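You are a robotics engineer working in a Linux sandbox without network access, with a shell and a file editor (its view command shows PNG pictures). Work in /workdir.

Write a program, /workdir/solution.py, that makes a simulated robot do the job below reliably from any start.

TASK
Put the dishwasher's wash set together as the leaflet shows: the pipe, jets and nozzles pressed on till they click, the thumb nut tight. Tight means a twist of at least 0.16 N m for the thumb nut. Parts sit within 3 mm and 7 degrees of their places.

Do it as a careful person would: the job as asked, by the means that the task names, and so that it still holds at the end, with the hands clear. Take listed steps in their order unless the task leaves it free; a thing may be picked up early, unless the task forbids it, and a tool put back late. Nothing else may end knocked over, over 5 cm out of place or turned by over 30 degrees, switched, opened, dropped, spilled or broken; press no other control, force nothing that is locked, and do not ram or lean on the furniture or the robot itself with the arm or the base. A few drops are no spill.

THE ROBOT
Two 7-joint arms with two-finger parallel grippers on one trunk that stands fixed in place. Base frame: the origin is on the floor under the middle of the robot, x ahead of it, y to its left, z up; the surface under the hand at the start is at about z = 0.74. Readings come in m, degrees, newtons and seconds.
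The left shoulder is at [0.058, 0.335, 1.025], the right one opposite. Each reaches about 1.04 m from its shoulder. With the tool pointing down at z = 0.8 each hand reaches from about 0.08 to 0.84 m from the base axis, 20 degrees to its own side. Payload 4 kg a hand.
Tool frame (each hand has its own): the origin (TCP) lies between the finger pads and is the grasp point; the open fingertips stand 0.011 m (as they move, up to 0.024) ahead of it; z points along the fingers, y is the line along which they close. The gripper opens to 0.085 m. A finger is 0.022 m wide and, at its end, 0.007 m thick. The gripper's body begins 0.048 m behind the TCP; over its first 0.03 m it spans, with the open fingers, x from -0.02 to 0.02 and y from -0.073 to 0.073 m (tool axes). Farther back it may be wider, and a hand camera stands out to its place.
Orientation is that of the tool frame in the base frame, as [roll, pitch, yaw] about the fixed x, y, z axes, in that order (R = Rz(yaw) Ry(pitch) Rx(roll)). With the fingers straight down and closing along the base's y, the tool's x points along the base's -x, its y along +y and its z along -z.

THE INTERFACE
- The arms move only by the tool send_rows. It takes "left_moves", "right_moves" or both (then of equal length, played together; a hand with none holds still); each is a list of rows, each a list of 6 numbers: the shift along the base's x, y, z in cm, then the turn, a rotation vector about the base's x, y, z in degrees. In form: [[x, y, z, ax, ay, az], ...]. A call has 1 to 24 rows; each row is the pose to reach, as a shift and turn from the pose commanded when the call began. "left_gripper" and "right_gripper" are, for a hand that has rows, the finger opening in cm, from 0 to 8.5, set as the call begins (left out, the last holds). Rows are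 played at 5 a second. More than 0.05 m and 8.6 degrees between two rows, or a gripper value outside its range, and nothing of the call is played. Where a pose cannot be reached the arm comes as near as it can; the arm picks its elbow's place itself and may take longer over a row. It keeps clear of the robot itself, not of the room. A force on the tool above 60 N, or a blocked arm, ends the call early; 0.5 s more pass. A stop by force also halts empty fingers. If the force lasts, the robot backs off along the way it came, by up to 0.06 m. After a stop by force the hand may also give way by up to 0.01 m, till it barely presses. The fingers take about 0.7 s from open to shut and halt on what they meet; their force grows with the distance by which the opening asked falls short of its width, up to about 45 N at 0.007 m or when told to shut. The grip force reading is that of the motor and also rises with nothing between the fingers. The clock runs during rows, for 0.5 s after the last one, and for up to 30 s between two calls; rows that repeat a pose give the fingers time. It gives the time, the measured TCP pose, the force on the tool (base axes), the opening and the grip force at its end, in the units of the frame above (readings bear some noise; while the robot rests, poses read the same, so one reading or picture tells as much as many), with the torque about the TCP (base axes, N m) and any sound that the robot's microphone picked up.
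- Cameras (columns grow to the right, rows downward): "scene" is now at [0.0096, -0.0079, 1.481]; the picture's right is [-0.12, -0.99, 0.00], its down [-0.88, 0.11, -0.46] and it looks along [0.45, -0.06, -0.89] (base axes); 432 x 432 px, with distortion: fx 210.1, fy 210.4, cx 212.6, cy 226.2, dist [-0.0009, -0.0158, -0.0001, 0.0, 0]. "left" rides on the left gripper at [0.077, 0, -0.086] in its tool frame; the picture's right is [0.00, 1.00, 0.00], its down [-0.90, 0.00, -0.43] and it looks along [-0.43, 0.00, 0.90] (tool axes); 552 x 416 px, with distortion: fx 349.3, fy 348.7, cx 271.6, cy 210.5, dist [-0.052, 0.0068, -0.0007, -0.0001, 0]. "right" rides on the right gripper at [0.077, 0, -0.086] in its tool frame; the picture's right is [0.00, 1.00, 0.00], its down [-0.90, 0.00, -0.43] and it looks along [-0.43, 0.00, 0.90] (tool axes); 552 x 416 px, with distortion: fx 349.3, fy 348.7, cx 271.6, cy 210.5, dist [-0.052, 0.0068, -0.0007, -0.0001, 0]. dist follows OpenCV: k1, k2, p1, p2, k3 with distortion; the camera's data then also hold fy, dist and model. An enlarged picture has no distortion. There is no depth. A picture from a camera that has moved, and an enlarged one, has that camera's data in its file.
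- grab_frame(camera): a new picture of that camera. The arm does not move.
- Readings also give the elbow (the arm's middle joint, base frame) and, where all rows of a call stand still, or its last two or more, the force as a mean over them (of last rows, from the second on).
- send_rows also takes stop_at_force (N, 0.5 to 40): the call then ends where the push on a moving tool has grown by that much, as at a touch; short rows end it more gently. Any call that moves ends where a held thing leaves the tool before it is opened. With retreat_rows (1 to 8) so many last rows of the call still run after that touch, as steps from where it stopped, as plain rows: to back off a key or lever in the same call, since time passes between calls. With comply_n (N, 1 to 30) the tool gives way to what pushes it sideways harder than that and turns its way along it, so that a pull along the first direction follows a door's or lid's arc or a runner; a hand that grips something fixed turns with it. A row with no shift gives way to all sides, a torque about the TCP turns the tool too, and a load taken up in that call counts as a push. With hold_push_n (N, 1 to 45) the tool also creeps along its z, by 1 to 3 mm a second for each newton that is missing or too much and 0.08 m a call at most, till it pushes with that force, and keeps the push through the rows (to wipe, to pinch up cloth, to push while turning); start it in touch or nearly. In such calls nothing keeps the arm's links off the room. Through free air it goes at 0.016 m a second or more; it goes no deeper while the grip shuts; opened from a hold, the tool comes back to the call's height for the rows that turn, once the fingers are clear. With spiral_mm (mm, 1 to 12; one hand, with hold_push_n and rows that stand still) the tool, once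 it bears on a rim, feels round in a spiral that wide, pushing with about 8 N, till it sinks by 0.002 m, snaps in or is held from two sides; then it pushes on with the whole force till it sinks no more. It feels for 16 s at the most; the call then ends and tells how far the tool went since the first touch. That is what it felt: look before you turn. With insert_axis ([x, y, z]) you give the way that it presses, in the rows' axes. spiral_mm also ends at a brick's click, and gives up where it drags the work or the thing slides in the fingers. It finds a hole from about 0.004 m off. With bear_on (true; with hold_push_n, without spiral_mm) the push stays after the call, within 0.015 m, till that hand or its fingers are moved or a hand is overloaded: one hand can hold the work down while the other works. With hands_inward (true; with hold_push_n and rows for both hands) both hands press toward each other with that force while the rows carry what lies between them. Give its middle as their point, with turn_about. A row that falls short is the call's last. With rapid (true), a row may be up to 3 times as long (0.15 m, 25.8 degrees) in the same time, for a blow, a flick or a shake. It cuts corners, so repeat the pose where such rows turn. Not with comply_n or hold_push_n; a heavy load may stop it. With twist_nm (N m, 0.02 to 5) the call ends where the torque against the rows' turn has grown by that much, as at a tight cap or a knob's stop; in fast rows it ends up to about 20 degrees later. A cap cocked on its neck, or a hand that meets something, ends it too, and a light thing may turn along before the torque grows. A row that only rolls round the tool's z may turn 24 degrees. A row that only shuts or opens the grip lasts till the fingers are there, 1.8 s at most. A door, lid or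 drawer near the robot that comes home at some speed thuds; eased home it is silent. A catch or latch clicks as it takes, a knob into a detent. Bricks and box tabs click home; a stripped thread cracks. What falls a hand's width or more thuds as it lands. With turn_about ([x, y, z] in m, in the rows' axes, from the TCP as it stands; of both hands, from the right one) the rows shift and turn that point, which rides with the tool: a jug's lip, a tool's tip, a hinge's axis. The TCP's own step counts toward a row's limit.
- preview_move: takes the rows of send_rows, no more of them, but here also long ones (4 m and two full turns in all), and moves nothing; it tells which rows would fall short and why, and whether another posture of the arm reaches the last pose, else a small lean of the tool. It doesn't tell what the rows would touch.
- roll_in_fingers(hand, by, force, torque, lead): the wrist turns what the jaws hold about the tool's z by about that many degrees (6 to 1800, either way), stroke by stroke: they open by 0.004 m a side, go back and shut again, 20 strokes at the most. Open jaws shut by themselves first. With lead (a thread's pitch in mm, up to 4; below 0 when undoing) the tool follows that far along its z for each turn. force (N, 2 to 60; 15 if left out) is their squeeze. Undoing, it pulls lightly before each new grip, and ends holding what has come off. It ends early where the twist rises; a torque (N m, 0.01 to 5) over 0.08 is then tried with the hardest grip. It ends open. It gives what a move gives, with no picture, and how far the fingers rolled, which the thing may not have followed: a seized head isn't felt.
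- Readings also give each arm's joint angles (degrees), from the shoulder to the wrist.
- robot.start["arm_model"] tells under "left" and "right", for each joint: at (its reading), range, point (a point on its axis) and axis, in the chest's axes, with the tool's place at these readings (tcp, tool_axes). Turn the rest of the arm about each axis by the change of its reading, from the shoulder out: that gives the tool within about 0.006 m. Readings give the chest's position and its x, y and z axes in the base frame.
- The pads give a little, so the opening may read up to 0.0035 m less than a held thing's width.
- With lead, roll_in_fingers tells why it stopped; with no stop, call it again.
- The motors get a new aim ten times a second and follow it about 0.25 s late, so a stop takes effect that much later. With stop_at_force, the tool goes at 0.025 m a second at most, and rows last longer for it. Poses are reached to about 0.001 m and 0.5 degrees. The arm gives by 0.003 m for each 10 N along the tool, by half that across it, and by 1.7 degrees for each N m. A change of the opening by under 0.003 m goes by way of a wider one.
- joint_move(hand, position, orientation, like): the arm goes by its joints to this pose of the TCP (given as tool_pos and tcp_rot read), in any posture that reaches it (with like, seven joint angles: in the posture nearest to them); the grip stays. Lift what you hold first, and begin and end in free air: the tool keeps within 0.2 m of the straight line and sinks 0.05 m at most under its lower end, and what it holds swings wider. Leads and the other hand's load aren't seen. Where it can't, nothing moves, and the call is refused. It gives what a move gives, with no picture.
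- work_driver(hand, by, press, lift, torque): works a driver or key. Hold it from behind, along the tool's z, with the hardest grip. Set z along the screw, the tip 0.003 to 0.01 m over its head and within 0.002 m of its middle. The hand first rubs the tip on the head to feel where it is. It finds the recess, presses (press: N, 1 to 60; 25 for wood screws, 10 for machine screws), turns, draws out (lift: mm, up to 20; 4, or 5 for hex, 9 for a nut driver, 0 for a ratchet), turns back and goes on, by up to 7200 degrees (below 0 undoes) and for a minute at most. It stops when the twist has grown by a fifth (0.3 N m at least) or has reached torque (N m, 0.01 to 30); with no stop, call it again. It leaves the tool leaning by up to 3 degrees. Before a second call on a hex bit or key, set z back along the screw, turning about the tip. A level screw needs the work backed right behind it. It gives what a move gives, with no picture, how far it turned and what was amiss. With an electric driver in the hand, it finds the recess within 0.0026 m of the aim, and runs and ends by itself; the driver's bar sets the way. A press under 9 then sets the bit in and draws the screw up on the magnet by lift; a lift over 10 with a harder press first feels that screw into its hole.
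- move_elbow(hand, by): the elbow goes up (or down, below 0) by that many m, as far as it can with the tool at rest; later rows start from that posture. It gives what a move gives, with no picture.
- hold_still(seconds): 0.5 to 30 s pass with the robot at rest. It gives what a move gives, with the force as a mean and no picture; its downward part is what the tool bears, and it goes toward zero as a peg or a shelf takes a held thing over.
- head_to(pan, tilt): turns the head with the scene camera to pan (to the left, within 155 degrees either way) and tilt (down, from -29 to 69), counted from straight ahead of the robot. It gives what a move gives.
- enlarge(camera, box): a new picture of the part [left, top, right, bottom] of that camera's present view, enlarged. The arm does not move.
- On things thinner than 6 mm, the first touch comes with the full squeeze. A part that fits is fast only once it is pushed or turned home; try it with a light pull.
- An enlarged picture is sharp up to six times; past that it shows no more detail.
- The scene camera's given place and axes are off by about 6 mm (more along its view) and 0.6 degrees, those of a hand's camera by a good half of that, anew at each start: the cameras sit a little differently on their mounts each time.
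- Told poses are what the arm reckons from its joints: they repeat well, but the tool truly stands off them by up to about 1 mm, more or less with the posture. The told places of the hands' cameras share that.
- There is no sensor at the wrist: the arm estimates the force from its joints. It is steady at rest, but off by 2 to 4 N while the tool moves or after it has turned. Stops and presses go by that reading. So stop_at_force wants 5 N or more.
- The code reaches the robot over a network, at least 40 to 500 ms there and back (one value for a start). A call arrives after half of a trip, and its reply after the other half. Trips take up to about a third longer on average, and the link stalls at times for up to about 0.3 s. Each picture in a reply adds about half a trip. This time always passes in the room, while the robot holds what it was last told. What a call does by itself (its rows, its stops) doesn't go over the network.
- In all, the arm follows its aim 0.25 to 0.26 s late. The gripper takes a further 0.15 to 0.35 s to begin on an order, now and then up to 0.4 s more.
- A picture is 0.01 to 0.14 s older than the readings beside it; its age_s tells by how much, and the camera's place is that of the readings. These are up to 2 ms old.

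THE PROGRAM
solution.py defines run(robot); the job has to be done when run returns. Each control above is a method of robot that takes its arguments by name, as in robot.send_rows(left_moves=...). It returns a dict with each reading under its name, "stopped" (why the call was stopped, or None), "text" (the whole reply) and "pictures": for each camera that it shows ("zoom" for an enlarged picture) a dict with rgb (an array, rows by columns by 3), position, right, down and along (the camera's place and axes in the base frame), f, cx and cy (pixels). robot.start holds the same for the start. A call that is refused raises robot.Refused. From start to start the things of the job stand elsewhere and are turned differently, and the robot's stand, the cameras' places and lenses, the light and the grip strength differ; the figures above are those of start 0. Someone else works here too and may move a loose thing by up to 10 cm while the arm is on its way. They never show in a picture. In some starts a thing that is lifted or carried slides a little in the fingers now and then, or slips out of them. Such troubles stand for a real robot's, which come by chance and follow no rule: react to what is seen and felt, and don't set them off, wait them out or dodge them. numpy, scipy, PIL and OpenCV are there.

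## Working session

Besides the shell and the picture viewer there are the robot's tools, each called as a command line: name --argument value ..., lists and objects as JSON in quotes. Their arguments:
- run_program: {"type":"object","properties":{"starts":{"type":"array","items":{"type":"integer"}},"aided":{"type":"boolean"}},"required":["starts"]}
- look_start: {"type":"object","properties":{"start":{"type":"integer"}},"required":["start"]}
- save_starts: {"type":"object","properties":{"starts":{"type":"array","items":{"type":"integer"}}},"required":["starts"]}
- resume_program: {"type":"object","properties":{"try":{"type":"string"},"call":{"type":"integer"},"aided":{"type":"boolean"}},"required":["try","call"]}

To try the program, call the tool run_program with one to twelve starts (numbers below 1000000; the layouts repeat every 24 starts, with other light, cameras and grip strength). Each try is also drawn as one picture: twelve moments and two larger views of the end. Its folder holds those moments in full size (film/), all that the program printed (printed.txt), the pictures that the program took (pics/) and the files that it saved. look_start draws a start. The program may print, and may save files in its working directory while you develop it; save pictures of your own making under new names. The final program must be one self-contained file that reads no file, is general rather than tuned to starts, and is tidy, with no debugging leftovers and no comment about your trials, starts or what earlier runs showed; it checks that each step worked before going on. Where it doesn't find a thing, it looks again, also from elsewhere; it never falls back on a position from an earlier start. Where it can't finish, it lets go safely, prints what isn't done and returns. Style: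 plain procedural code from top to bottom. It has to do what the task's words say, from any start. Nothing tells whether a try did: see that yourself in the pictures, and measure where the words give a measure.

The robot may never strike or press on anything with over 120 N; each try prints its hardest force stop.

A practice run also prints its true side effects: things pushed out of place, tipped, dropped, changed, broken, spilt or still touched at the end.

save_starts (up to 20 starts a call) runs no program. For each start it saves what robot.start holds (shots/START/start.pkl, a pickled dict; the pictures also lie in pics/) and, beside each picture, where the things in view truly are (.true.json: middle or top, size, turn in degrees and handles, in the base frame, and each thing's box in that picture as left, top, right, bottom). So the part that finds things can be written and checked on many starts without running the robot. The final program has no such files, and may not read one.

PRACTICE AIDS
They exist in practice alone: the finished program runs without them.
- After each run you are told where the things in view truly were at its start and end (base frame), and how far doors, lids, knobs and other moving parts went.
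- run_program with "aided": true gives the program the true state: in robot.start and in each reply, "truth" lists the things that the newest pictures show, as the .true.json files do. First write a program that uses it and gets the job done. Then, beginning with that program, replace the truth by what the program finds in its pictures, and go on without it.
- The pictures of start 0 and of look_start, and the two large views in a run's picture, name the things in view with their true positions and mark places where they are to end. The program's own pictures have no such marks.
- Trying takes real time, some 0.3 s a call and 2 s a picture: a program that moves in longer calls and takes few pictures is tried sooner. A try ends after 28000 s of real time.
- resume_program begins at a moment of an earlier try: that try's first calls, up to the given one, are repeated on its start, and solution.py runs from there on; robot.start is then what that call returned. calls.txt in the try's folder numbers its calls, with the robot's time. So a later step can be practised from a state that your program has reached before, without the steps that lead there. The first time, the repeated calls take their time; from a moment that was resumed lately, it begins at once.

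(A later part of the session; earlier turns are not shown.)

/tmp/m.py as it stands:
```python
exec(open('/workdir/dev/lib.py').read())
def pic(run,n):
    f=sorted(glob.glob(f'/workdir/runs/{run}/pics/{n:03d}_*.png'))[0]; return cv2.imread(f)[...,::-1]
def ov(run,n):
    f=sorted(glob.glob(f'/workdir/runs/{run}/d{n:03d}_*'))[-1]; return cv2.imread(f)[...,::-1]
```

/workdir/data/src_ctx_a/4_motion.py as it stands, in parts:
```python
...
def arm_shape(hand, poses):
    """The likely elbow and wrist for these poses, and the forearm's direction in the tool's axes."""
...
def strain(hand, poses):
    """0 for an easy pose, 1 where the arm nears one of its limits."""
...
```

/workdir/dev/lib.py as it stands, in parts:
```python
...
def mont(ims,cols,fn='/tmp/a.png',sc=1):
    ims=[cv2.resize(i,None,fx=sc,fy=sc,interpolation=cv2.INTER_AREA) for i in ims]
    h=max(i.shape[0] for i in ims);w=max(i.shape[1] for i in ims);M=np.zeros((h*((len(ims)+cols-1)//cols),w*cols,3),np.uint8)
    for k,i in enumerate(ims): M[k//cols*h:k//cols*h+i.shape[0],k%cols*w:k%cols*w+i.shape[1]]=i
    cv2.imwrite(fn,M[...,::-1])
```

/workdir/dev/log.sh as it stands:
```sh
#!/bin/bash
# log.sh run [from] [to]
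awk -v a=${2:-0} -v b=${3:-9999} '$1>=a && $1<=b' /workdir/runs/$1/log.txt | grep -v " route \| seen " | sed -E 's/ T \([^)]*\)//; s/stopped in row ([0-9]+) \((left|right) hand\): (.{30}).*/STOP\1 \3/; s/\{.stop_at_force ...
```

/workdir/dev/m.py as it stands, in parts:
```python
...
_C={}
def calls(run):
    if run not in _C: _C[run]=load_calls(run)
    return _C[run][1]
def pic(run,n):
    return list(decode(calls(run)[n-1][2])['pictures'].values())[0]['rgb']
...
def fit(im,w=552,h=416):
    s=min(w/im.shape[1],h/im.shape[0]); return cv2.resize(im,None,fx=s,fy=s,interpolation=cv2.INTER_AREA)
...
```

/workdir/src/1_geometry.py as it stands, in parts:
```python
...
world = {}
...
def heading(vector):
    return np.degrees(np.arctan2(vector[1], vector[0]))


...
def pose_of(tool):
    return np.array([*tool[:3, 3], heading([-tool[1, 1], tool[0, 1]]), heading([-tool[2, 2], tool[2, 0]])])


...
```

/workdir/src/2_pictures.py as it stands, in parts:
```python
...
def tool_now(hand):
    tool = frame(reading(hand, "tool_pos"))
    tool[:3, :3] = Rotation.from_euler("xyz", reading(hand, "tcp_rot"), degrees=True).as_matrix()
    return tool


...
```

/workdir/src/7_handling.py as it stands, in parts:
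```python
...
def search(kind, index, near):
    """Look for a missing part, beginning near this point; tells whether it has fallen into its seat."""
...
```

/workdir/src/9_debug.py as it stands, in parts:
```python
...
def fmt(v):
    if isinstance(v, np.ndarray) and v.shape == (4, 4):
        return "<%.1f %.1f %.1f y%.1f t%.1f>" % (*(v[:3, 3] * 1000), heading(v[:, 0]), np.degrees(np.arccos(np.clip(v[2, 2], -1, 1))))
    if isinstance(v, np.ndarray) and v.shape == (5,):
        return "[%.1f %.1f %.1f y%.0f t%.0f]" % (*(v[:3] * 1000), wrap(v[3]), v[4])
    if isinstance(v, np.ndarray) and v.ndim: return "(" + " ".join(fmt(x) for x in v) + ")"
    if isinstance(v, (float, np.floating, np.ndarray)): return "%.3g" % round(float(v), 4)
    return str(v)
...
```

```bash
cd /workdir && dev/log.sh 022_start55 | tail -32 | cut -c1-150
```

```text
239 492 seated jet <-0.2 -0.4 -0.1 y0.0 t0.0> 1
239 492 ===== ('spacer', 0)
239 492 plan left seat 2.27 0.024 [735.9 58.5 774.9 y-165 t-20] [457.5 -19.5 926.9 y180 t-20] 0 
241 499    >  {} [507.1 341.7 996.0 y-58 t10] F (-2.9 2.1 0.9) gap 64.4 left hand out of reach, approached as far as the arm can: row 1 (row 1: joint 
241 499 plan left seat 2.07 0.024 [735.9 58.5 774.9 y-165 t-20] [457.5 -19.5 926.9 y180 t-20] 0 
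242 503    >  {} [507.2 339.4 994.8 y-58 t10] F (-1.4 3.3 -0.5) gap 64.4 left hand out of reach, approached as far as the arm can: row 1 (row 1: joint
242 503 plan left seat 2.07 0.024 [735.9 58.5 774.9 y-165 t-20] [457.5 -19.5 926.9 y180 t-20] 0 
243 506    >  {} [506.4 337.8 993.8 y-58 t10] F (-0.9 1.1 -0.4) gap 64.4 left hand out of reach, approached as far as the arm can: row 1 (row 1: joint
243 506 plan left seat 2.07 0.024 [735.9 58.5 774.9 y-165 t-20] [457.5 -19.5 926.9 y180 t-20] 0 
244 510    >  {} [506.3 336.6 992.7 y-58 t10] F (-1.6 1.9 -0.3) gap 64.4 left hand out of reach, approached as far as the arm can: row 1 (row 1: joint
244 510 plan left seat 2.07 0.024 [735.9 58.5 774.9 y-165 t-20] [457.5 -19.5 926.9 y180 t-20] 0 
245 513    >  {} [505.1 334.6 991.6 y-59 t10] F (-0.9 1.5 -0.5) gap 64.4 left hand out of reach, approached as far as the arm can: row 1 (row 1: joint
245 513 plan left seat 2.07 0.024 [735.9 58.5 774.9 y-165 t-20] [457.5 -19.5 926.9 y180 t-20] 0 
246 516    >  {} [504.8 332.7 990.6 y-59 t9] F (-0.9 0.9 0.2) gap 64.4 left hand out of reach, approached as far as the arm can: row 1 (row 1: joint 6
246 516 plan left seat 2.07 0.024 [735.9 58.5 774.9 y-165 t-20] [457.5 -19.5 926.9 y180 t-20] 0 
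247 520    >  {} [504.1 331.3 990.1 y-59 t10] F (-1.4 2.1 1.2) gap 64.4 left hand out of reach, approached as far as the arm can: row 1 (row 1: joint 
247 520 plan left seat 2.07 0.024 [735.9 58.5 774.9 y-165 t-20] [457.5 -19.5 926.9 y180 t-20] 0 
248 523    >  {} [503.5 329.5 988.5 y-60 t9] F (-1.3 0.8 0.5) gap 64.4 left hand out of reach, approached as far as the arm can: row 1 (row 1: joint 6
248 523 plan left seat 2.07 0.024 [735.9 58.5 774.9 y-165 t-20] [457.5 -19.5 926.9 y180 t-20] 0 
249 526    >  {} [503.7 328.0 987.4 y-60 t9] F (-1.7 2.2 -1.3) gap 64.4 left hand out of reach, approached as far as the arm can: row 1 (row 1: joint 
249 526 plan left seat 2.07 0.024 [735.9 58.5 774.9 y-165 t-20] [457.5 -19.5 926.9 y180 t-20] 0 
250 530    >  {} [502.6 325.6 986.5 y-60 t9] F (-0.5 2.4 0.8) gap 64.4 left hand out of reach, approached as far as the arm can: row 1 (row 1: joint 6
250 530 plan left seat 2.07 0.024 [735.9 58.5 774.9 y-165 t-20] [457.5 -19.5 926.9 y180 t-20] 0 
251 534    >  {} [502.5 325.0 985.5 y-61 t9] F (0.2 3.1 1.2) gap 64.4 left hand out of reach, approached as far as the arm can: row 1 (row 1: joint 6,
251 534 plan left seat 2.07 0.024 [735.9 58.5 774.9 y-165 t-20] [457.5 -19.5 926.9 y180 t-20] 0 
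252 538    >  {} [502.5 325.0 985.6 y-61 t9] F (-1 3.5 0.7) gap 64.4 left hand out of reach, approached as far as the arm can: row 1 (row 1: joint 6, 
252 538 plan left seat 2.07 0.024 [735.9 58.5 774.9 y-165 t-20] [457.5 -19.5 926.9 y180 t-20] 0 
253 542    >  {} [502.1 323.3 984.4 y-61 t9] F (-1 1.6 0.1) gap 64.4 left hand out of reach, approached as far as the arm can: row 1 (row 1: joint 6, 
253 542 plan left seat 2.07 0.024 [735.9 58.5 774.9 y-165 t-20] [457.5 -19.5 926.9 y180 t-20] 0 
254 545    >  {} [501.2 322.4 984.3 y-61 t9] F (-0.9 1.5 0.7) gap 64.4 left hand out of reach, approached as far as the arm can: row 1 (row 1: joint 6
255 547    >  {} [497.1 326.7 985.5 y-62 t8] F (-2.3 1.9 -0.7) gap 85.1 left hand out of reach, approached as far as the arm can: row 1 (row 1: joint 
255 547 ===== end
```

```bash
cd /workdir && awk '$1>=196 && $1<=206' runs/022_start55/log.txt | cut -c1-170; cat > /tmp/t.py <<'E'
exec(open('/workdir/dev/m.py').read())
run='022_start55'
for n in list(range(150,206))+[241]:
    name,a,r=calls(run)[n-1]
    if 'left_moves' in a and len(a['left_moves'])>4:
        world['reading']=r; p=pose_of(tool_now('left'))
        print(n,fmt(p),r['left_joint angles'],np.round(r['left_elbow'],2),'model',np.round(arm_shape('left',p)[0],2),'roll %.0f'%heading(arm_shape('left',p)[2]),'strain %.2f'%strain('left',p))
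print([ (j['range']) for j in _C[run][0]['arm_model']['left']['joints']] if 'joints' in _C[run][0]['arm_model']['left'] else _C[run][0]['arm_model']['left'].keys())
print(calls(run)[203][2]['text'].split('\n')[17])
E
python /tmp/t.py
```

```text
196 394 gripped (0.0757 -0.41 0.115) 18.9 (-0.2 -1.1 0.3)
197 396 route left 25 cost 44.2 room 8.06 strain 1.07 to [514.1 -462.5 833.4 y-30 t60]
200 412    >  {'stop_at_force': 8} [513.8 -462.5 762.8 y-30 t60] F (0 -1.1 0.6) T (0.26 -0.05 0.33) gap 18.9
202 415 plan right relay 2.74 0.0191 [538.6 -476.7 768.3 y-30 t-30] [550.8 -469.0 763.4 y90 t60] 0 
202 415 route left 25 cost 38.5 room 7.24 strain 0.652 to [397.6 481.8 1030.0 y-63 t0]
204 423    >  {} [507.7 343.1 996.8 y-57 t11] F (-1.7 2.8 -0.7) T (-0.24 -0.26 0.19) gap 85.1 left hand out of reach, approached as far as the arm can: row 8 (row 8: join
204 423 route right 6 cost 6.33 room 30 strain 0.108 to [538.6 -476.7 838.3 y-30 t-30]
206 426 seen right rinse arm 0.32 (308 -363); jet 0.99 (526 -470); nozzle 0.97 (553 -377); nozzle 0.93 (489 -291)
152 [329.4 212.4 837.1 y-60 t-0] [36.1, 19.7, 15.9, 131.7, -10.7, 29.7, 48.1] [0.18 0.25 1.42] model [0.24 0.37 1.4 ] roll 0 strain 0.12
158 [459.1 -82.2 942.1 y-77 t-0] [51.7, 40.7, 11.9, 66.8, -8.0, 73.4, 36.2] [0.24 0.12 1.34] model [0.3  0.18 1.33] roll -18 strain 0.00
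166 [396.0 288.0 836.8 y-45 t0] [22.5, 24.1, 20.4, 124.2, -14.9, 33.9, 53.5] [0.22 0.27 1.41] model [0.25 0.41 1.39] roll -5 strain 0.00
176 [416.9 290.3 938.0 y-75 t20] [-4.0, 13.3, 8.1, 117.5, -27.9, 51.8, 105.3] [0.16 0.34 1.43] model [0.15 0.45 1.42] roll -77 strain 0.00
178 [420.0 252.3 836.9 y-105 t0] [16.3, 26.2, 6.0, 118.3, -4.9, 35.8, 98.1] [0.24 0.28 1.4 ] model [0.27 0.39 1.38] roll -63 strain 0.00
184 [465.5 107.4 942.2 y-122 t0] [29.9, 26.3, 2.1, 92.3, -1.3, 61.5, 94.3] [0.22 0.24 1.4 ] model [0.27 0.32 1.39] roll -75 strain 0.00
192 [373.7 -62.6 886.0 y-96 t-30] [68.7, 52.9, 16.6, 61.6, 5.6, 90.1, 39.5] [0.19 0.02 1.28] model [0.27 0.07 1.27] roll -21 strain 0.26
198 [300.1 -185.8 922.8 y-56 t24] [82.7, 28.4, 22.4, 100.8, -14.5, 29.2, 2.6] [0.09 0.13 1.39] model [0.22 0.18 1.38] roll 46 strain 0.50
199 [514.1 -462.8 833.5 y-30 t60] [70.7, 76.8, -1.6, 38.3, -105.5, -37.0, 87.1] [ 0.2  -0.05  1.12] model [ 0.22 -0.04  1.11] roll 91 strain 0.65
203 [644.5 43.0 939.2 y-48 t28] [-11.7, 51.9, -64.4, 82.6, -127.3, -47.4, 169.1] [0.38 0.4  1.29] model [0.32 0.32 1.35] roll -16 strain 0.00
204 [507.7 343.1 996.8 y-57 t11] [-40.1, 79.9, -129.5, 93.8, -104.7, -117.3, 175.4] [0.37 0.61 1.1 ] model [0.19 0.44 1.41] roll -51 strain 0.00
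241 [507.1 341.7 996.0 y-58 t10] [-40.0, 79.6, -129.0, 93.8, -104.9, -117.1, 175.3] [0.37 0.61 1.11] model [0.19 0.44 1.41] roll -51 strain 0.00
dict_keys(['at', 'range', 'point', 'axis', 'slides', 'tcp', 'tool_axes'])
right_elbow: [0.1299, -0.35, 1.4389]
```

```bash
cd /workdir && dev/log.sh 022_start50 229 330 | grep -v " > \|gripped" | cut -c1-130 | head -40; echo; dev/log.sh 022_start58 350 900 | grep -v " > \|gripped\|stray" | cut -c1-130 | head -30;  echo; dev/log.sh 022_start59 140 230 | grep -v "gripped\|stray" | cut -c1-130 | head -12
```

```text
231 448 DROPPED rinse arm [519.6 -127.4 1031.8 y2 t0]
232 450 SEARCH rinse arm (0.52 -0.127 1.01)
234 453 stray right 0.198 (0.547 -0.132 0.776)
236 458 plan right seat 0.946 0.032 [567.9 -295.2 766.5 y38 t0] [479.5 -2.6 943.6 y3 t0] 0 
239 461 measured rinse arm <565.7 -290.4 740.0 y37.6 t0.0> 0.67
246 475 INSPECTED rinse arm <566.7 -289.6 741.1 y-142.9 t0.0> 0.677
246 475 plan right seat 1.04 0.032 [566.7 -289.6 767.6 y37 t0] [479.5 -2.6 943.6 y3 t0] 0 
250 486 measured rinse arm <566.4 -290.3 741.1 y-143.9 t0.0> 0.656
255 497 held rinse arm (-0.22 0.303 2.49) -0.653 0.926
256 497 plate 104 <-0.0 0.4 0.1 y-0.0 t0.0> 1
257 501 pushed (0.366 0.0682 -0.443) drop 0 None
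260 504 seated rinse arm <0.7 0.0 0.2 y-0.6 t0.0> 0.947
260 504 ===== ('nozzle', 0)
260 504 plan right seat 0.549 0.014 [362.9 -315.7 768.2 y-45 t0] [421.5 -5.0 958.2 y-13 t0] 0 
263 509 measured nozzle <363.5 -316.6 741.1 y0.0 t0.0> 1
268 519 held nozzle (-0.973 -0.115 -1.03) -0.908 1
269 519 stud 96 <1.8 -9.6 0.0 y-0.0 t0.0> 0.479
271 522 swing rinse arm 65 <0.0 0.3 0.0 y0.6 t0.0> 0.739
273 524 held nozzle (0.62 -0.0461 0.981) 0.441 1
274 524 stud 96 <-1.8 -9.8 0.0 y0.0 t0.0> 0.396
275 527 pushed (-0.14 0.379 0.761) drop 0 None
278 530 held nozzle (0.924 -0.0533 1.3) -1.19 1
279 530 stud 96 <1.8 -9.1 0.0 y0.0 t0.0> 0.479
281 533 swing rinse arm 65 <0.0 -0.0 0.0 y-0.6 t0.0> 0.754
283 535 held nozzle (-1.04 0.0579 -1.62) -1.08 0.957
284 535 stud 96 <-1.2 -9.4 0.0 y0.0 t0.0> 0.427
285 539 pushed (-0.356 0.593 -1.34) drop 0 None
288 541 held nozzle (-0.418 0.0062 1.14) -3.11 0.985
289 541 stud 96 <-0.1 -8.2 0.0 y0.0 t0.0> 0.427
291 545 swing rinse arm 73 <-0.1 0.1 0.0 y-0.8 t0.0> 0.74
293 548 held nozzle (1.55 -0.049 1.49) -0.297 1
294 548 stud 96 <-1.1 -10.0 0.0 y0.0 t0.0> 0.49
295 552 pushed (-0.163 0.792 0.648) drop 0 None
298 554 held nozzle (1.1 -0.0167 1.58) -0.878 1
299 554 stud 96 <-1.0 -10.0 0.0 y0.0 t0.0> 0.5
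301 558 swing rinse arm 74 <0.0 0.1 -0.0 y0.1 t0.0> 0.703
303 560 held nozzle (-0.49 0.0426 -0.687) -0.688 1
304 560 stud 96 <0.5 -9.6 0.0 y0.0 t0.0> 0.521
305 564 pushed (0.159 1.32 1.68) drop 0 None
308 566 held nozzle (-0.308 0.0211 -0.437) -0.537 1

352 908 DROPPED rinse arm [479.5 -521.8 1066.2 y-48 t0]
353 911 SEARCH rinse arm (0.48 -0.522 1.04)
404 1066 SEARCH rinse arm (0.48 -0.522 1.04)
456 1204 SEARCH rinse arm (0.48 -0.522 1.04)
512 1359 ===== end

140 310 measured jet <410.6 763.9 741.6 y0.0 t0.0> 1
141 316    >  f12 [411.8 763.3 768.8 y60 t0] F (1.1 3.7 1.9) gap 31.5
145 322    >  {} [438.4 709.6 945.4 y52 t-0] F (1.4 1.4 1.5) gap 26.7 heard: thud, thud, thud, thud
146 323    >  {} [438.4 709.7 945.3 y52 t-0] F (-0.3 1.2 1.5) gap 0 heard: thud
146 323 DROPPED jet [438.4 709.7 945.3 y52 t-0]
147 326    > hold_still {'seconds': 2} [411.6 -226.8 1030.1 y-83 t0] F (0.3 1.9 -0.8) gap 85.3
147 326 SEARCH jet (0.438 0.71 0.918)
205 525 SEARCH jet (0.438 0.71 0.918)
```

```bash
cd /workdir && dev/log.sh 022_start58 20 190 | grep -v " > \|gripped\|stray\|view" | cut -c1-130 | head -60
```

```text
25 44 calibrated right 4 q 1 <484.3 -452.2 788.8 y49.1 t0.0> (2.38 0.335 0.293) (0.161 0.105 0.158 0.0812 0.154 0.22) [np.float64(
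25 44 head 0.982 (0.513 -7.6 3.37) (0.133 -0.15 0.102)
25 44 leaflet score 0.93
25 44 ===== ('basket', 0)
25 44 SEARCH basket (0.584 -0.452 0.789)
77 242 plan right seat 1.06 0.009 [640.7 -540.0 806.4 y39 t0] [442.4 -561.5 820.4 y49 t0] 0 
80 251 measured basket <640.8 -540.6 739.8 y38.5 t0.0> 0.908
84 260 SEARCH basket (0.641 -0.54 0.74)
86 264 plan right seat 1.44 0.009 [709.1 -493.7 806.4 y33 t0] [442.4 -561.5 820.4 y49 t0] 0 
89 268 measured basket <709.2 -493.8 739.8 y33.0 t0.0> 0.928
94 279 held basket (1.54 -0.0942 0.903) -0.703 0.949
95 279 plate 65 <-0.2 0.2 -0.1 y0.0 t0.0> 1
96 284 pushed (0.431 -0.273 0.987) drop 0 None
99 287 seated basket <0.0 -0.4 1.2 y-0.4 t0.0> 0.882
99 287 ===== ('basket', 1)
99 287 SEARCH basket (0.584 -0.452 0.789)
155 481 SEARCH basket (0.584 -0.452 0.789)
166 506 plan right seat 1.09 0.009 [126.5 -862.7 806.4 y-72 t0] [586.5 -395.3 820.4 y49 t0] 0 
169 512 measured basket <124.7 -861.2 739.8 y106.5 t0.0> 0.889
174 525 held basket (-1.38 0.357 0.709) 0.677 0.924
175 525 plate 81 <-0.5 -0.6 -0.4 y-0.0 t0.0> 1
176 530 pushed (0.0736 0.291 1.35) drop 0 None
179 533 seated basket <0.0 -0.5 1.1 y0.1 t0.0> 0.856
179 533 ===== ('pipe', 0)
179 533 plan right seat 0.529 0.034 [240.1 -646.1 797.1 y-45 t0] [528.1 -490.2 847.6 y4 t0] 0 
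182 540 measured pipe <240.7 -646.6 739.8 y0.0 t0.0> 0.951
189 555 DROPPED pipe [464.6 -555.0 991.7 y-8 t-0]
190 558 SEARCH pipe (0.465 -0.555 0.935)
```

```bash
cd /workdir && awk '$1>=78 && $1<=84' runs/022_start58/log.txt | cut -c1-200 | grep -v route; ls runs/022_start58 | grep things | awk -F_ '{print $1}' | tr '\n' ' ' | cut -c1-400; cat > /tmp/t.py <<'E'
exec(open('/workdir/dev/m.py').read())
run='022_start58'
fs=sorted(glob.glob(f'/workdir/runs/{run}/d*things*'))
big=[f for f in fs if cv2.imread(f).shape[1]!=552][:4]
print(big)
mont([fit(cv2.imread(f)[...,::-1],690,400) for f in big],2)
E
python /tmp/t.py
```

```text
79 251 seen right wash arm 0.21 (476 -689); rinse arm 0.40 (473 -681); basket 0.88 (642 -541); pipe 0.47 (640 -529)
80 251 measured basket <640.8 -540.6 739.8 y38.5 t0.0> 0.908
81 256    >  {'stop_at_force': 12} [641.1 -540.7 806.7 y38 t-0] F (-0.9 2.2 -0.6) T (-0.29 0.09 -0.16) gap 21.1
82 258 gripped (0.253 0.0287 0.221) 0 (-0.7 2.6 -0.9)
84 260 SEARCH basket (0.641 -0.54 0.74)
d025 d025 d025 d025 d025 d025 d025 d025 d025 d027 d029 d031 d036 d038 d040 d042 d045 d047 d050 d053 d056 d059 d062 d066 d070 d073 d077 d079 d086 d088 d101 d103 d105 d110 d112 d114 d117 d120 d123 d125 d127 d129 d131 d134 d136 d138 d140 d142 d144 d146 d148 d150 d152 d155 d157 d159 d161 d166 d168 d181 d192 d212 d223 d236 d249 d262 d276 d303 d317 d331 d344 d355 d357 d359 d364 d366 d368 d370 d373 d376 
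['/workdir/runs/022_start58/d025_021_things.jpg', '/workdir/runs/022_start58/d036_033_things.jpg', '/workdir/runs/022_start58/d110_077_things.jpg', '/workdir/runs/022_start58/d166_101_things.jpg']
```

View /tmp/a.png

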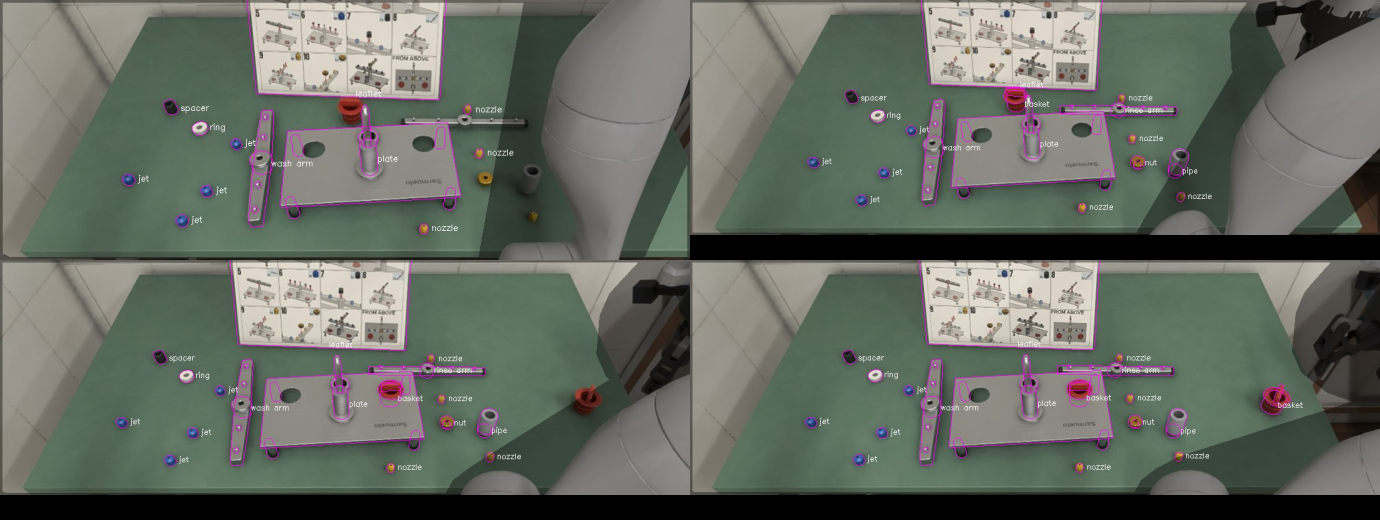

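```bash
cd /workdir && dev/log.sh 022_start52 258 280 | grep -v " > " | cut -c1-120; dev/log.sh 022_start58 352 366 | grep -v " > " | cut -c1-120; cat > /tmp/t.py <<'E'
exec(open('/workdir/dev/m.py').read())
ims=[]
for run,n0 in [('022_start52',260),('022_start58',353)]:
    ns=[n for n in range(n0,n0+30) if calls(run)[n-1][0]=='grab_frame'][:3]; print(ns)
    ims+=[pic(run,n) for n in ns]
mont(ims,3,sc=.85)
E
python /tmp/t.py
```

```text
259 507 DROPPED spacer [438.5 -53.5 1006.6 y105 t-0]
260 510 SEARCH spacer (0.439 -0.0536 0.975)
263 514 seated spacer <-0.1 -0.0 4.3 y-0.0 t0.0> 0.304
263 514 stray right 0.228 (0.236 0.02 0.753)
266 518 seated spacer <0.1 0.1 4.9 y-0.0 t0.0> 0.324
266 518 stray right 0.236 (0.236 0.02 0.753)
269 525 seated spacer <0.2 -0.1 24.1 y-0.0 t0.0> 0.27
269 525 stray right 0.365 (0.233 -0.0641 0.753)
275 538 INSPECTED spacer <226.8 -76.7 740.2 y-94.0 t74.2> 0.327
275 538 stray right 0.269 (0.232 -0.0061 0.753)
352 908 DROPPED rinse arm [479.5 -521.8 1066.2 y-48 t0]
353 911 SEARCH rinse arm (0.48 -0.522 1.04)
355 914 stray right 0.261 (0.54 -0.582 0.774)
357 918 stray right 0.242 (0.539 -0.589 0.75)
359 923 stray right 0.225 (0.408 -0.585 0.797)
364 928 stray scene 0.249 (1.28 -0.433 0.75)
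366 935 stray right 0.221 (0.34 -0.364 0.797)
[262, 265, 268]
[355, 357, 359]
```

View /tmp/a.png

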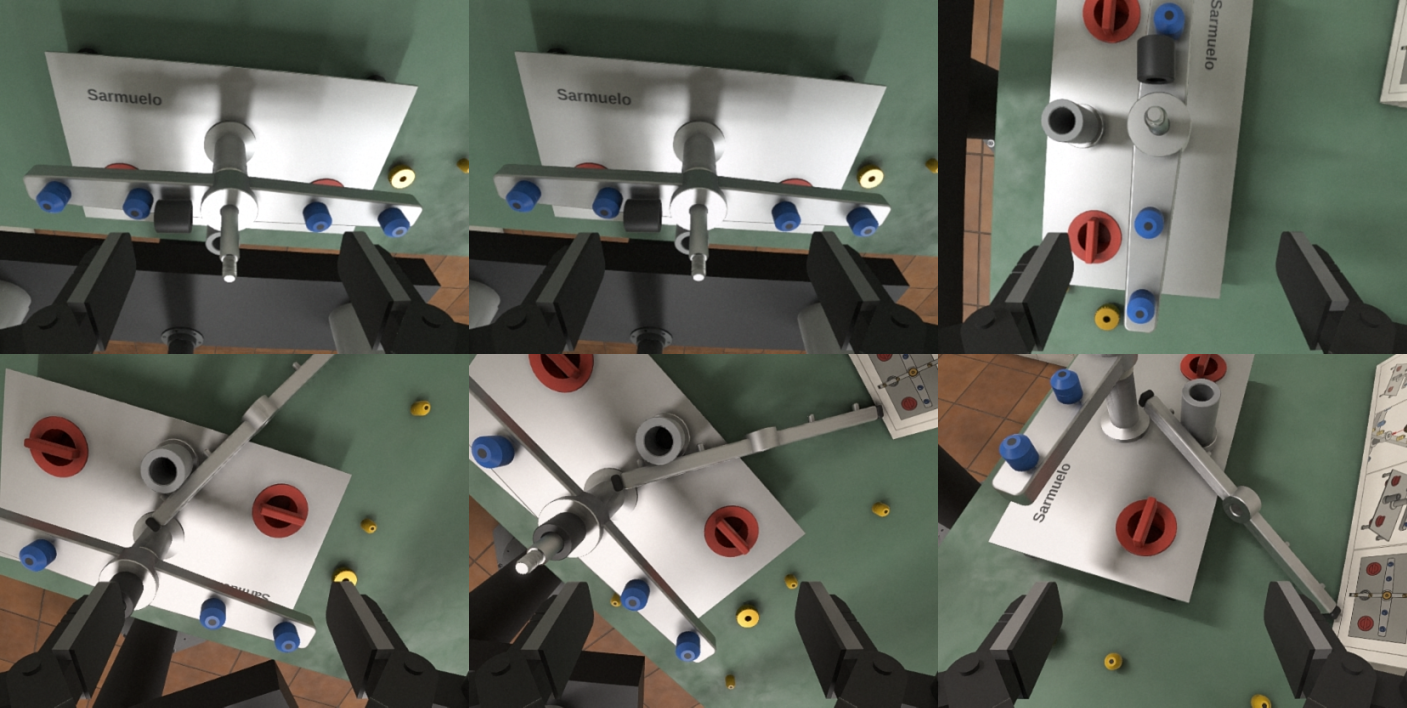

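```bash
cd /workdir && cat > /tmp/t.py <<'E'
import glob,re,collections
tot=collections.Counter()
for f in sorted(glob.glob('runs/*/log.txt')):
    step=None;n=0
    for l in open(f):
        if '=====' in l: step=l.split('=====')[1].strip(); n+=1
        if 'left the tool' in l or (' held ' in l and (m:=re.search(r'held [a-z ]+ \((\S+) (\S+) (\S+)\)',l)) and float(m[3])<-6):
            print(f[5:16],step,l.strip()[:30],'LEFT' if 'left the tool' in l else l.strip()[30:70])
    tot['steps']+=n
print(tot)
E
python /tmp/t.py; cat > /tmp/t.py <<'E'
import glob,re,collections
for f in sorted(glob.glob('runs/022*/log.txt')):
    if 'start50' in f: continue
    step=None;out=[]
    for l in open(f):
        if '=====' in l: step=l.split('=====')[1].strip(); out.append(' '+step[2]+step[-2]+':') if 'nozzle' in step or 'jet' in step else 0
        if ' pushed ' in l and ('nozzle' in step or 'jet' in step): out.append('+' if 'snap' in l or 'click' in l else '-')
    print(f[5:16],''.join(out))
E
python /tmp/t.py
```

```text
011_start6/ ('wash arm', 0) 100 204    >  {} [714.3 124.4  LEFT
017_start7/ tighten 422 820    >  {'twist_nm': 0.3 LEFT
018_start24 ('pipe', 0) 63 144    >  {} [574.9 -383.8  LEFT
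018_start24 ('pipe', 0) 82 177    >  {} [438.8 -111.0  LEFT
018_start27 ('jet', 3) 146 271 held jet (-2.09 0.385  -7.67) 1.26 0.683
018_start27 ('jet', 3) 155 286    >  {} [674.7 17.5 1 LEFT
018_start30 ('rinse arm', 0) 171 334 held rinse arm (-0.325  0.0596 -8.69) 1.31 0.821
018_start32 ('jet', 3) 158 257    >  {} [470.3 513.4  LEFT
018_start32 ('nozzle', 1) 263 439    >  {} [594.3 152.4  LEFT
018_start35 tighten 308 576    >  {'twist_nm': 0.3 LEFT
019_start33 ('wash arm', 0) 96 209 held wash arm (0.904 -0 .226 -15.2) 0.793 0.562
021_start32 ('nozzle', 1) 8 439    >  {} [594.1 152.9 99 LEFT
022_start50 ('pipe', 0) 66 136    >  {} [483.0 -198.2  LEFT
022_start50 ('ring', 0) 121 252 held ring (-0.541 -0.1 01 -8.49) 0.287 0.902
022_start50 ('wash arm', 0) 134 278    >  {} [494.4 273.9  LEFT
022_start53 ('wash arm', 0) 145 341    >  {} [474.3 -34.5  LEFT
022_start56 ('nozzle', 1) 262 619    >  {} [594.9 153.1  LEFT
022_start57 ('nozzle', 3) 370 808 held nozzle (-1.13 0.2 45 -6.84) -1.75 0.987
Counter({'steps': 522})
022_start48  j0:+ j1:+ j2:+ j3:
022_start49  j0:+ j1:+ j2:+ j3:+ n0:+ n1:+ n2:--+ n3:+
022_start51  j0:+ j1:+ j2:+ j3:+ n0:+ n1:+ n2:+ n3:-+
022_start52  j0:+ j1:+ j2:+ j3:+
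022_start53  j0:+ j1:+ j2:+ j3:+ n0:+ n1:+ n2:+ n3:+
022_start54  j0:+ j1:+ j2:+ j3:+ n0:+ n1:+ n2:+ n3:+
022_start55  j0:+ j1:+ j2:+ j3:+
022_start56  j0:+ j1:+ j2:+ j3:+ n0:+ n1:
022_start57  j0:+ j1:+ j2:+ j3:+ n0:+ n1:+ n2:-+ n3:-+
022_start58  j0:+ j1:+ j2:+ j3:+
022_start59  j0:+ j1:+ j2:+ j3:
```

```bash
cd /workdir && for r in 022_start49 022_start51 022_start57; do echo $r; sed -n "/===== ('nozzle', 2)/,/===== ('nut/p" runs/$r/log.txt | grep "plan\|held\|stud\|pushed\|stop_at_force': 1[3-9]\|seated\|swing" | sed -E "s/ T \([^)]*\)//; s/stopped in row ([0-9]+).*/STOP\1/; s/\{.stop_at_force.: ([0-9]+)\}/f\1/" | cut -c1-120 | head -34; done
```

```text
022_start49
370 770 plan left seat 0.16 0.014 [601.5 242.3 767.0 y-120 t0] [485.4 551.2 957.0 y-89 t0] 0 
378 784 held nozzle (0.224 0.275 0.168) -0.468 1
379 784 stud 96 <-0.7 1.2 0.0 y-0.0 t0.0> 0.979
380 788    >  f13 [487.8 550.1 956.2 y-89 t-0] F (0.7 -1 2.2) gap 13.5 STOP4
380 788 pushed (1.38 -0.725 -0.726) drop 0 None
383 791 held nozzle (0.05 0.0421 0.108) 0.0391 1
384 791 stud 96 <-0.0 -5.2 0.0 y-0.0 t0.0> 0.979
385 795    >  f14 [482.1 551.4 956.1 y-90 t-0] F (0.7 -1.2 4.1) gap 13.5 STOP4
385 795 pushed (0.956 -0.228 -0.718) drop 0 None
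388 797 held nozzle (0.0035 -0.0549 0.0698) -0.0397 1
389 797 stud 96 <-0.2 2.0 0.0 y-0.0 t0.0> 0.979
390 801    >  f15 [483.5 551.8 950.0 y-90 t-0] F (-0.1 0.7 5.4) gap 13.5 heard: snap STOP4
390 801 pushed (0.349 0.605 -6.75) drop 0 snap
394 805 seated nozzle <-0.3 -0.2 -0.4 y0.0 t0.0> 1
394 805 plan left seat 0.101 0.014 [459.4 -95.3 767.0 y-150 t0] [432.0 333.7 957.0 y-103 t0] 0 
402 825 held nozzle (-0.497 0.296 -0.603) -0.826 1
403 825 stud 96 <-0.6 0.1 0.0 y0.0 t0.0> 0.927
404 829    >  f13 [433.0 333.2 950.5 y-103 t-1] F (1.4 0.6 4) gap 14.1 heard: snap STOP4
404 829 pushed (1.25 -0.372 -7.5) drop 0 snap
408 832 seated nozzle <-0.5 0.1 1.6 y0.0 t0.0> 1
022_start51
211 420 plan right seat 1.04 0.014 [366.4 -297.1 769.1 y0 t-10] [604.1 25.7 959.1 y168 t-10] 0 
220 442 held nozzle (0.417 -0.139 0.339) -0.321 1
221 442 stud 96 <-0.4 0.1 0.0 y-0.0 t0.0> 0.865
222 447    >  f13 [605.2 25.9 952.1 y168 t-10] F (-3.1 1.9 4.7) gap 13.7 heard: snap STOP4
222 447 pushed (0.197 0.999 -6.7) drop 0 snap
226 450 seated nozzle <-0.1 1.0 1.7 y-0.4 t0.0> 0.844
226 450 plan left seat 2.64 0.014 [493.8 -383.7 769.4 y-45 t36] [822.3 39.2 959.4 y-12 t36] 0 
237 480 held nozzle (-0.0539 0.0396 -1.69) 0.0698 1
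238 480 stud 96 <0.8 1.1 0.0 y-0.0 t0.0> 0.896
239 485    >  f13 [823.5 39.1 958.4 y-12 t37] F (-0.5 0.5 2.9) gap 14 STOP5
239 485 pushed (0.603 -1.28 -2.18) drop 0 None
242 488 held nozzle (-0.0314 0.0038 -0.269) 0.0805 1
243 488 stud 96 <-0.1 4.0 0.0 y-0.0 t0.0> 0.906
244 493    >  f14 [822.4 42.9 950.3 y-12 t37] F (-0.3 -0.6 9.9) gap 14 heard: snap
244 493 pushed (0.702 -1.45 -10.5) drop 0 snap
248 498 seated nozzle <-2.4 -23.3 6.0 y-12.0 t0.0> 0
022_start57
308 657 plan right seat 0.103 0.014 [541.6 -325.8 769.8 y135 t0] [475.2 27.7 959.8 y166 t0] 0 
316 675 held nozzle (-0.488 0.223 -1.63) 0.0128 1
317 675 stud 96 <0.5 0.2 0.0 y0.0 t0.0> 0.906
318 679    >  f13 [475.4 29.6 957.9 y166 t-1] F (0.7 0.8 2.2) gap 14 STOP4
318 679 pushed (-0.403 1.28 0.398) drop 0 None
321 682 held nozzle (-0.35 -0.0829 -0.649) -1.6 1
322 682 stud 96 <1.1 -2.7 0.0 y-0.0 t0.0> 0.875
323 686    >  f14 [474.3 27.3 951.4 y166 t-1] F (-3.4 1.3 4.7) gap 13.5 heard: snap STOP4
323 686 pushed (-1.08 1.49 -6.71) drop 0 snap
327 691 seated nozzle <0.2 0.5 1.7 y-0.4 t0.0> 0.979
327 691 plan left relay 8.19 0.0168 [494.7 -32.1 818.5 y-170 t-42] [526.5 -278.8 769.5 y-180 t-42] 0 aslant
339 728 plan right relay 3.05 0.0142 [539.6 -292.5 768.5 y90 t48] [559.5 -405.8 769.5 y90 t-42] 0 
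351 759 plan right relay 2.49 0.0142 [540.5 -280.3 770.7 y-90 t-30] [559.5 -435.8 765.7 y90 t60] 0 
362 792 plan right seat 1.64 0.014 [557.9 -421.7 771.9 y60 t20] [696.4 30.9 962.1 y32 t20] 0 
370 808 held nozzle (-1.13 0.245 -6.84) -1.75 0.987
371 808 stud 96 <0.4 0.0 0.0 y-0.0 t0.0> 0.812
372 812    >  f13 [699.4 32.1 954.5 y32 t19] F (-2.6 0.7 9) gap 14
372 812 pushed (-0.729 0.816 -10.2) drop 0 None
375 815 held nozzle (0.235 -0.0272 3.25) 5.89 1
376 815 stud 96 <-0.1 0.0 0.0 y0.0 t0.0> 1
377 820    >  f14 [697.0 30.5 951.6 y32 t25] F (0.7 -1.2 10.8) gap 14 heard: snap
377 820 pushed (0.373 1.02 -9.65) drop 0 snap
381 824 seated nozzle <-0.3 -0.5 -0.0 y0.0 t0.0> 1
```

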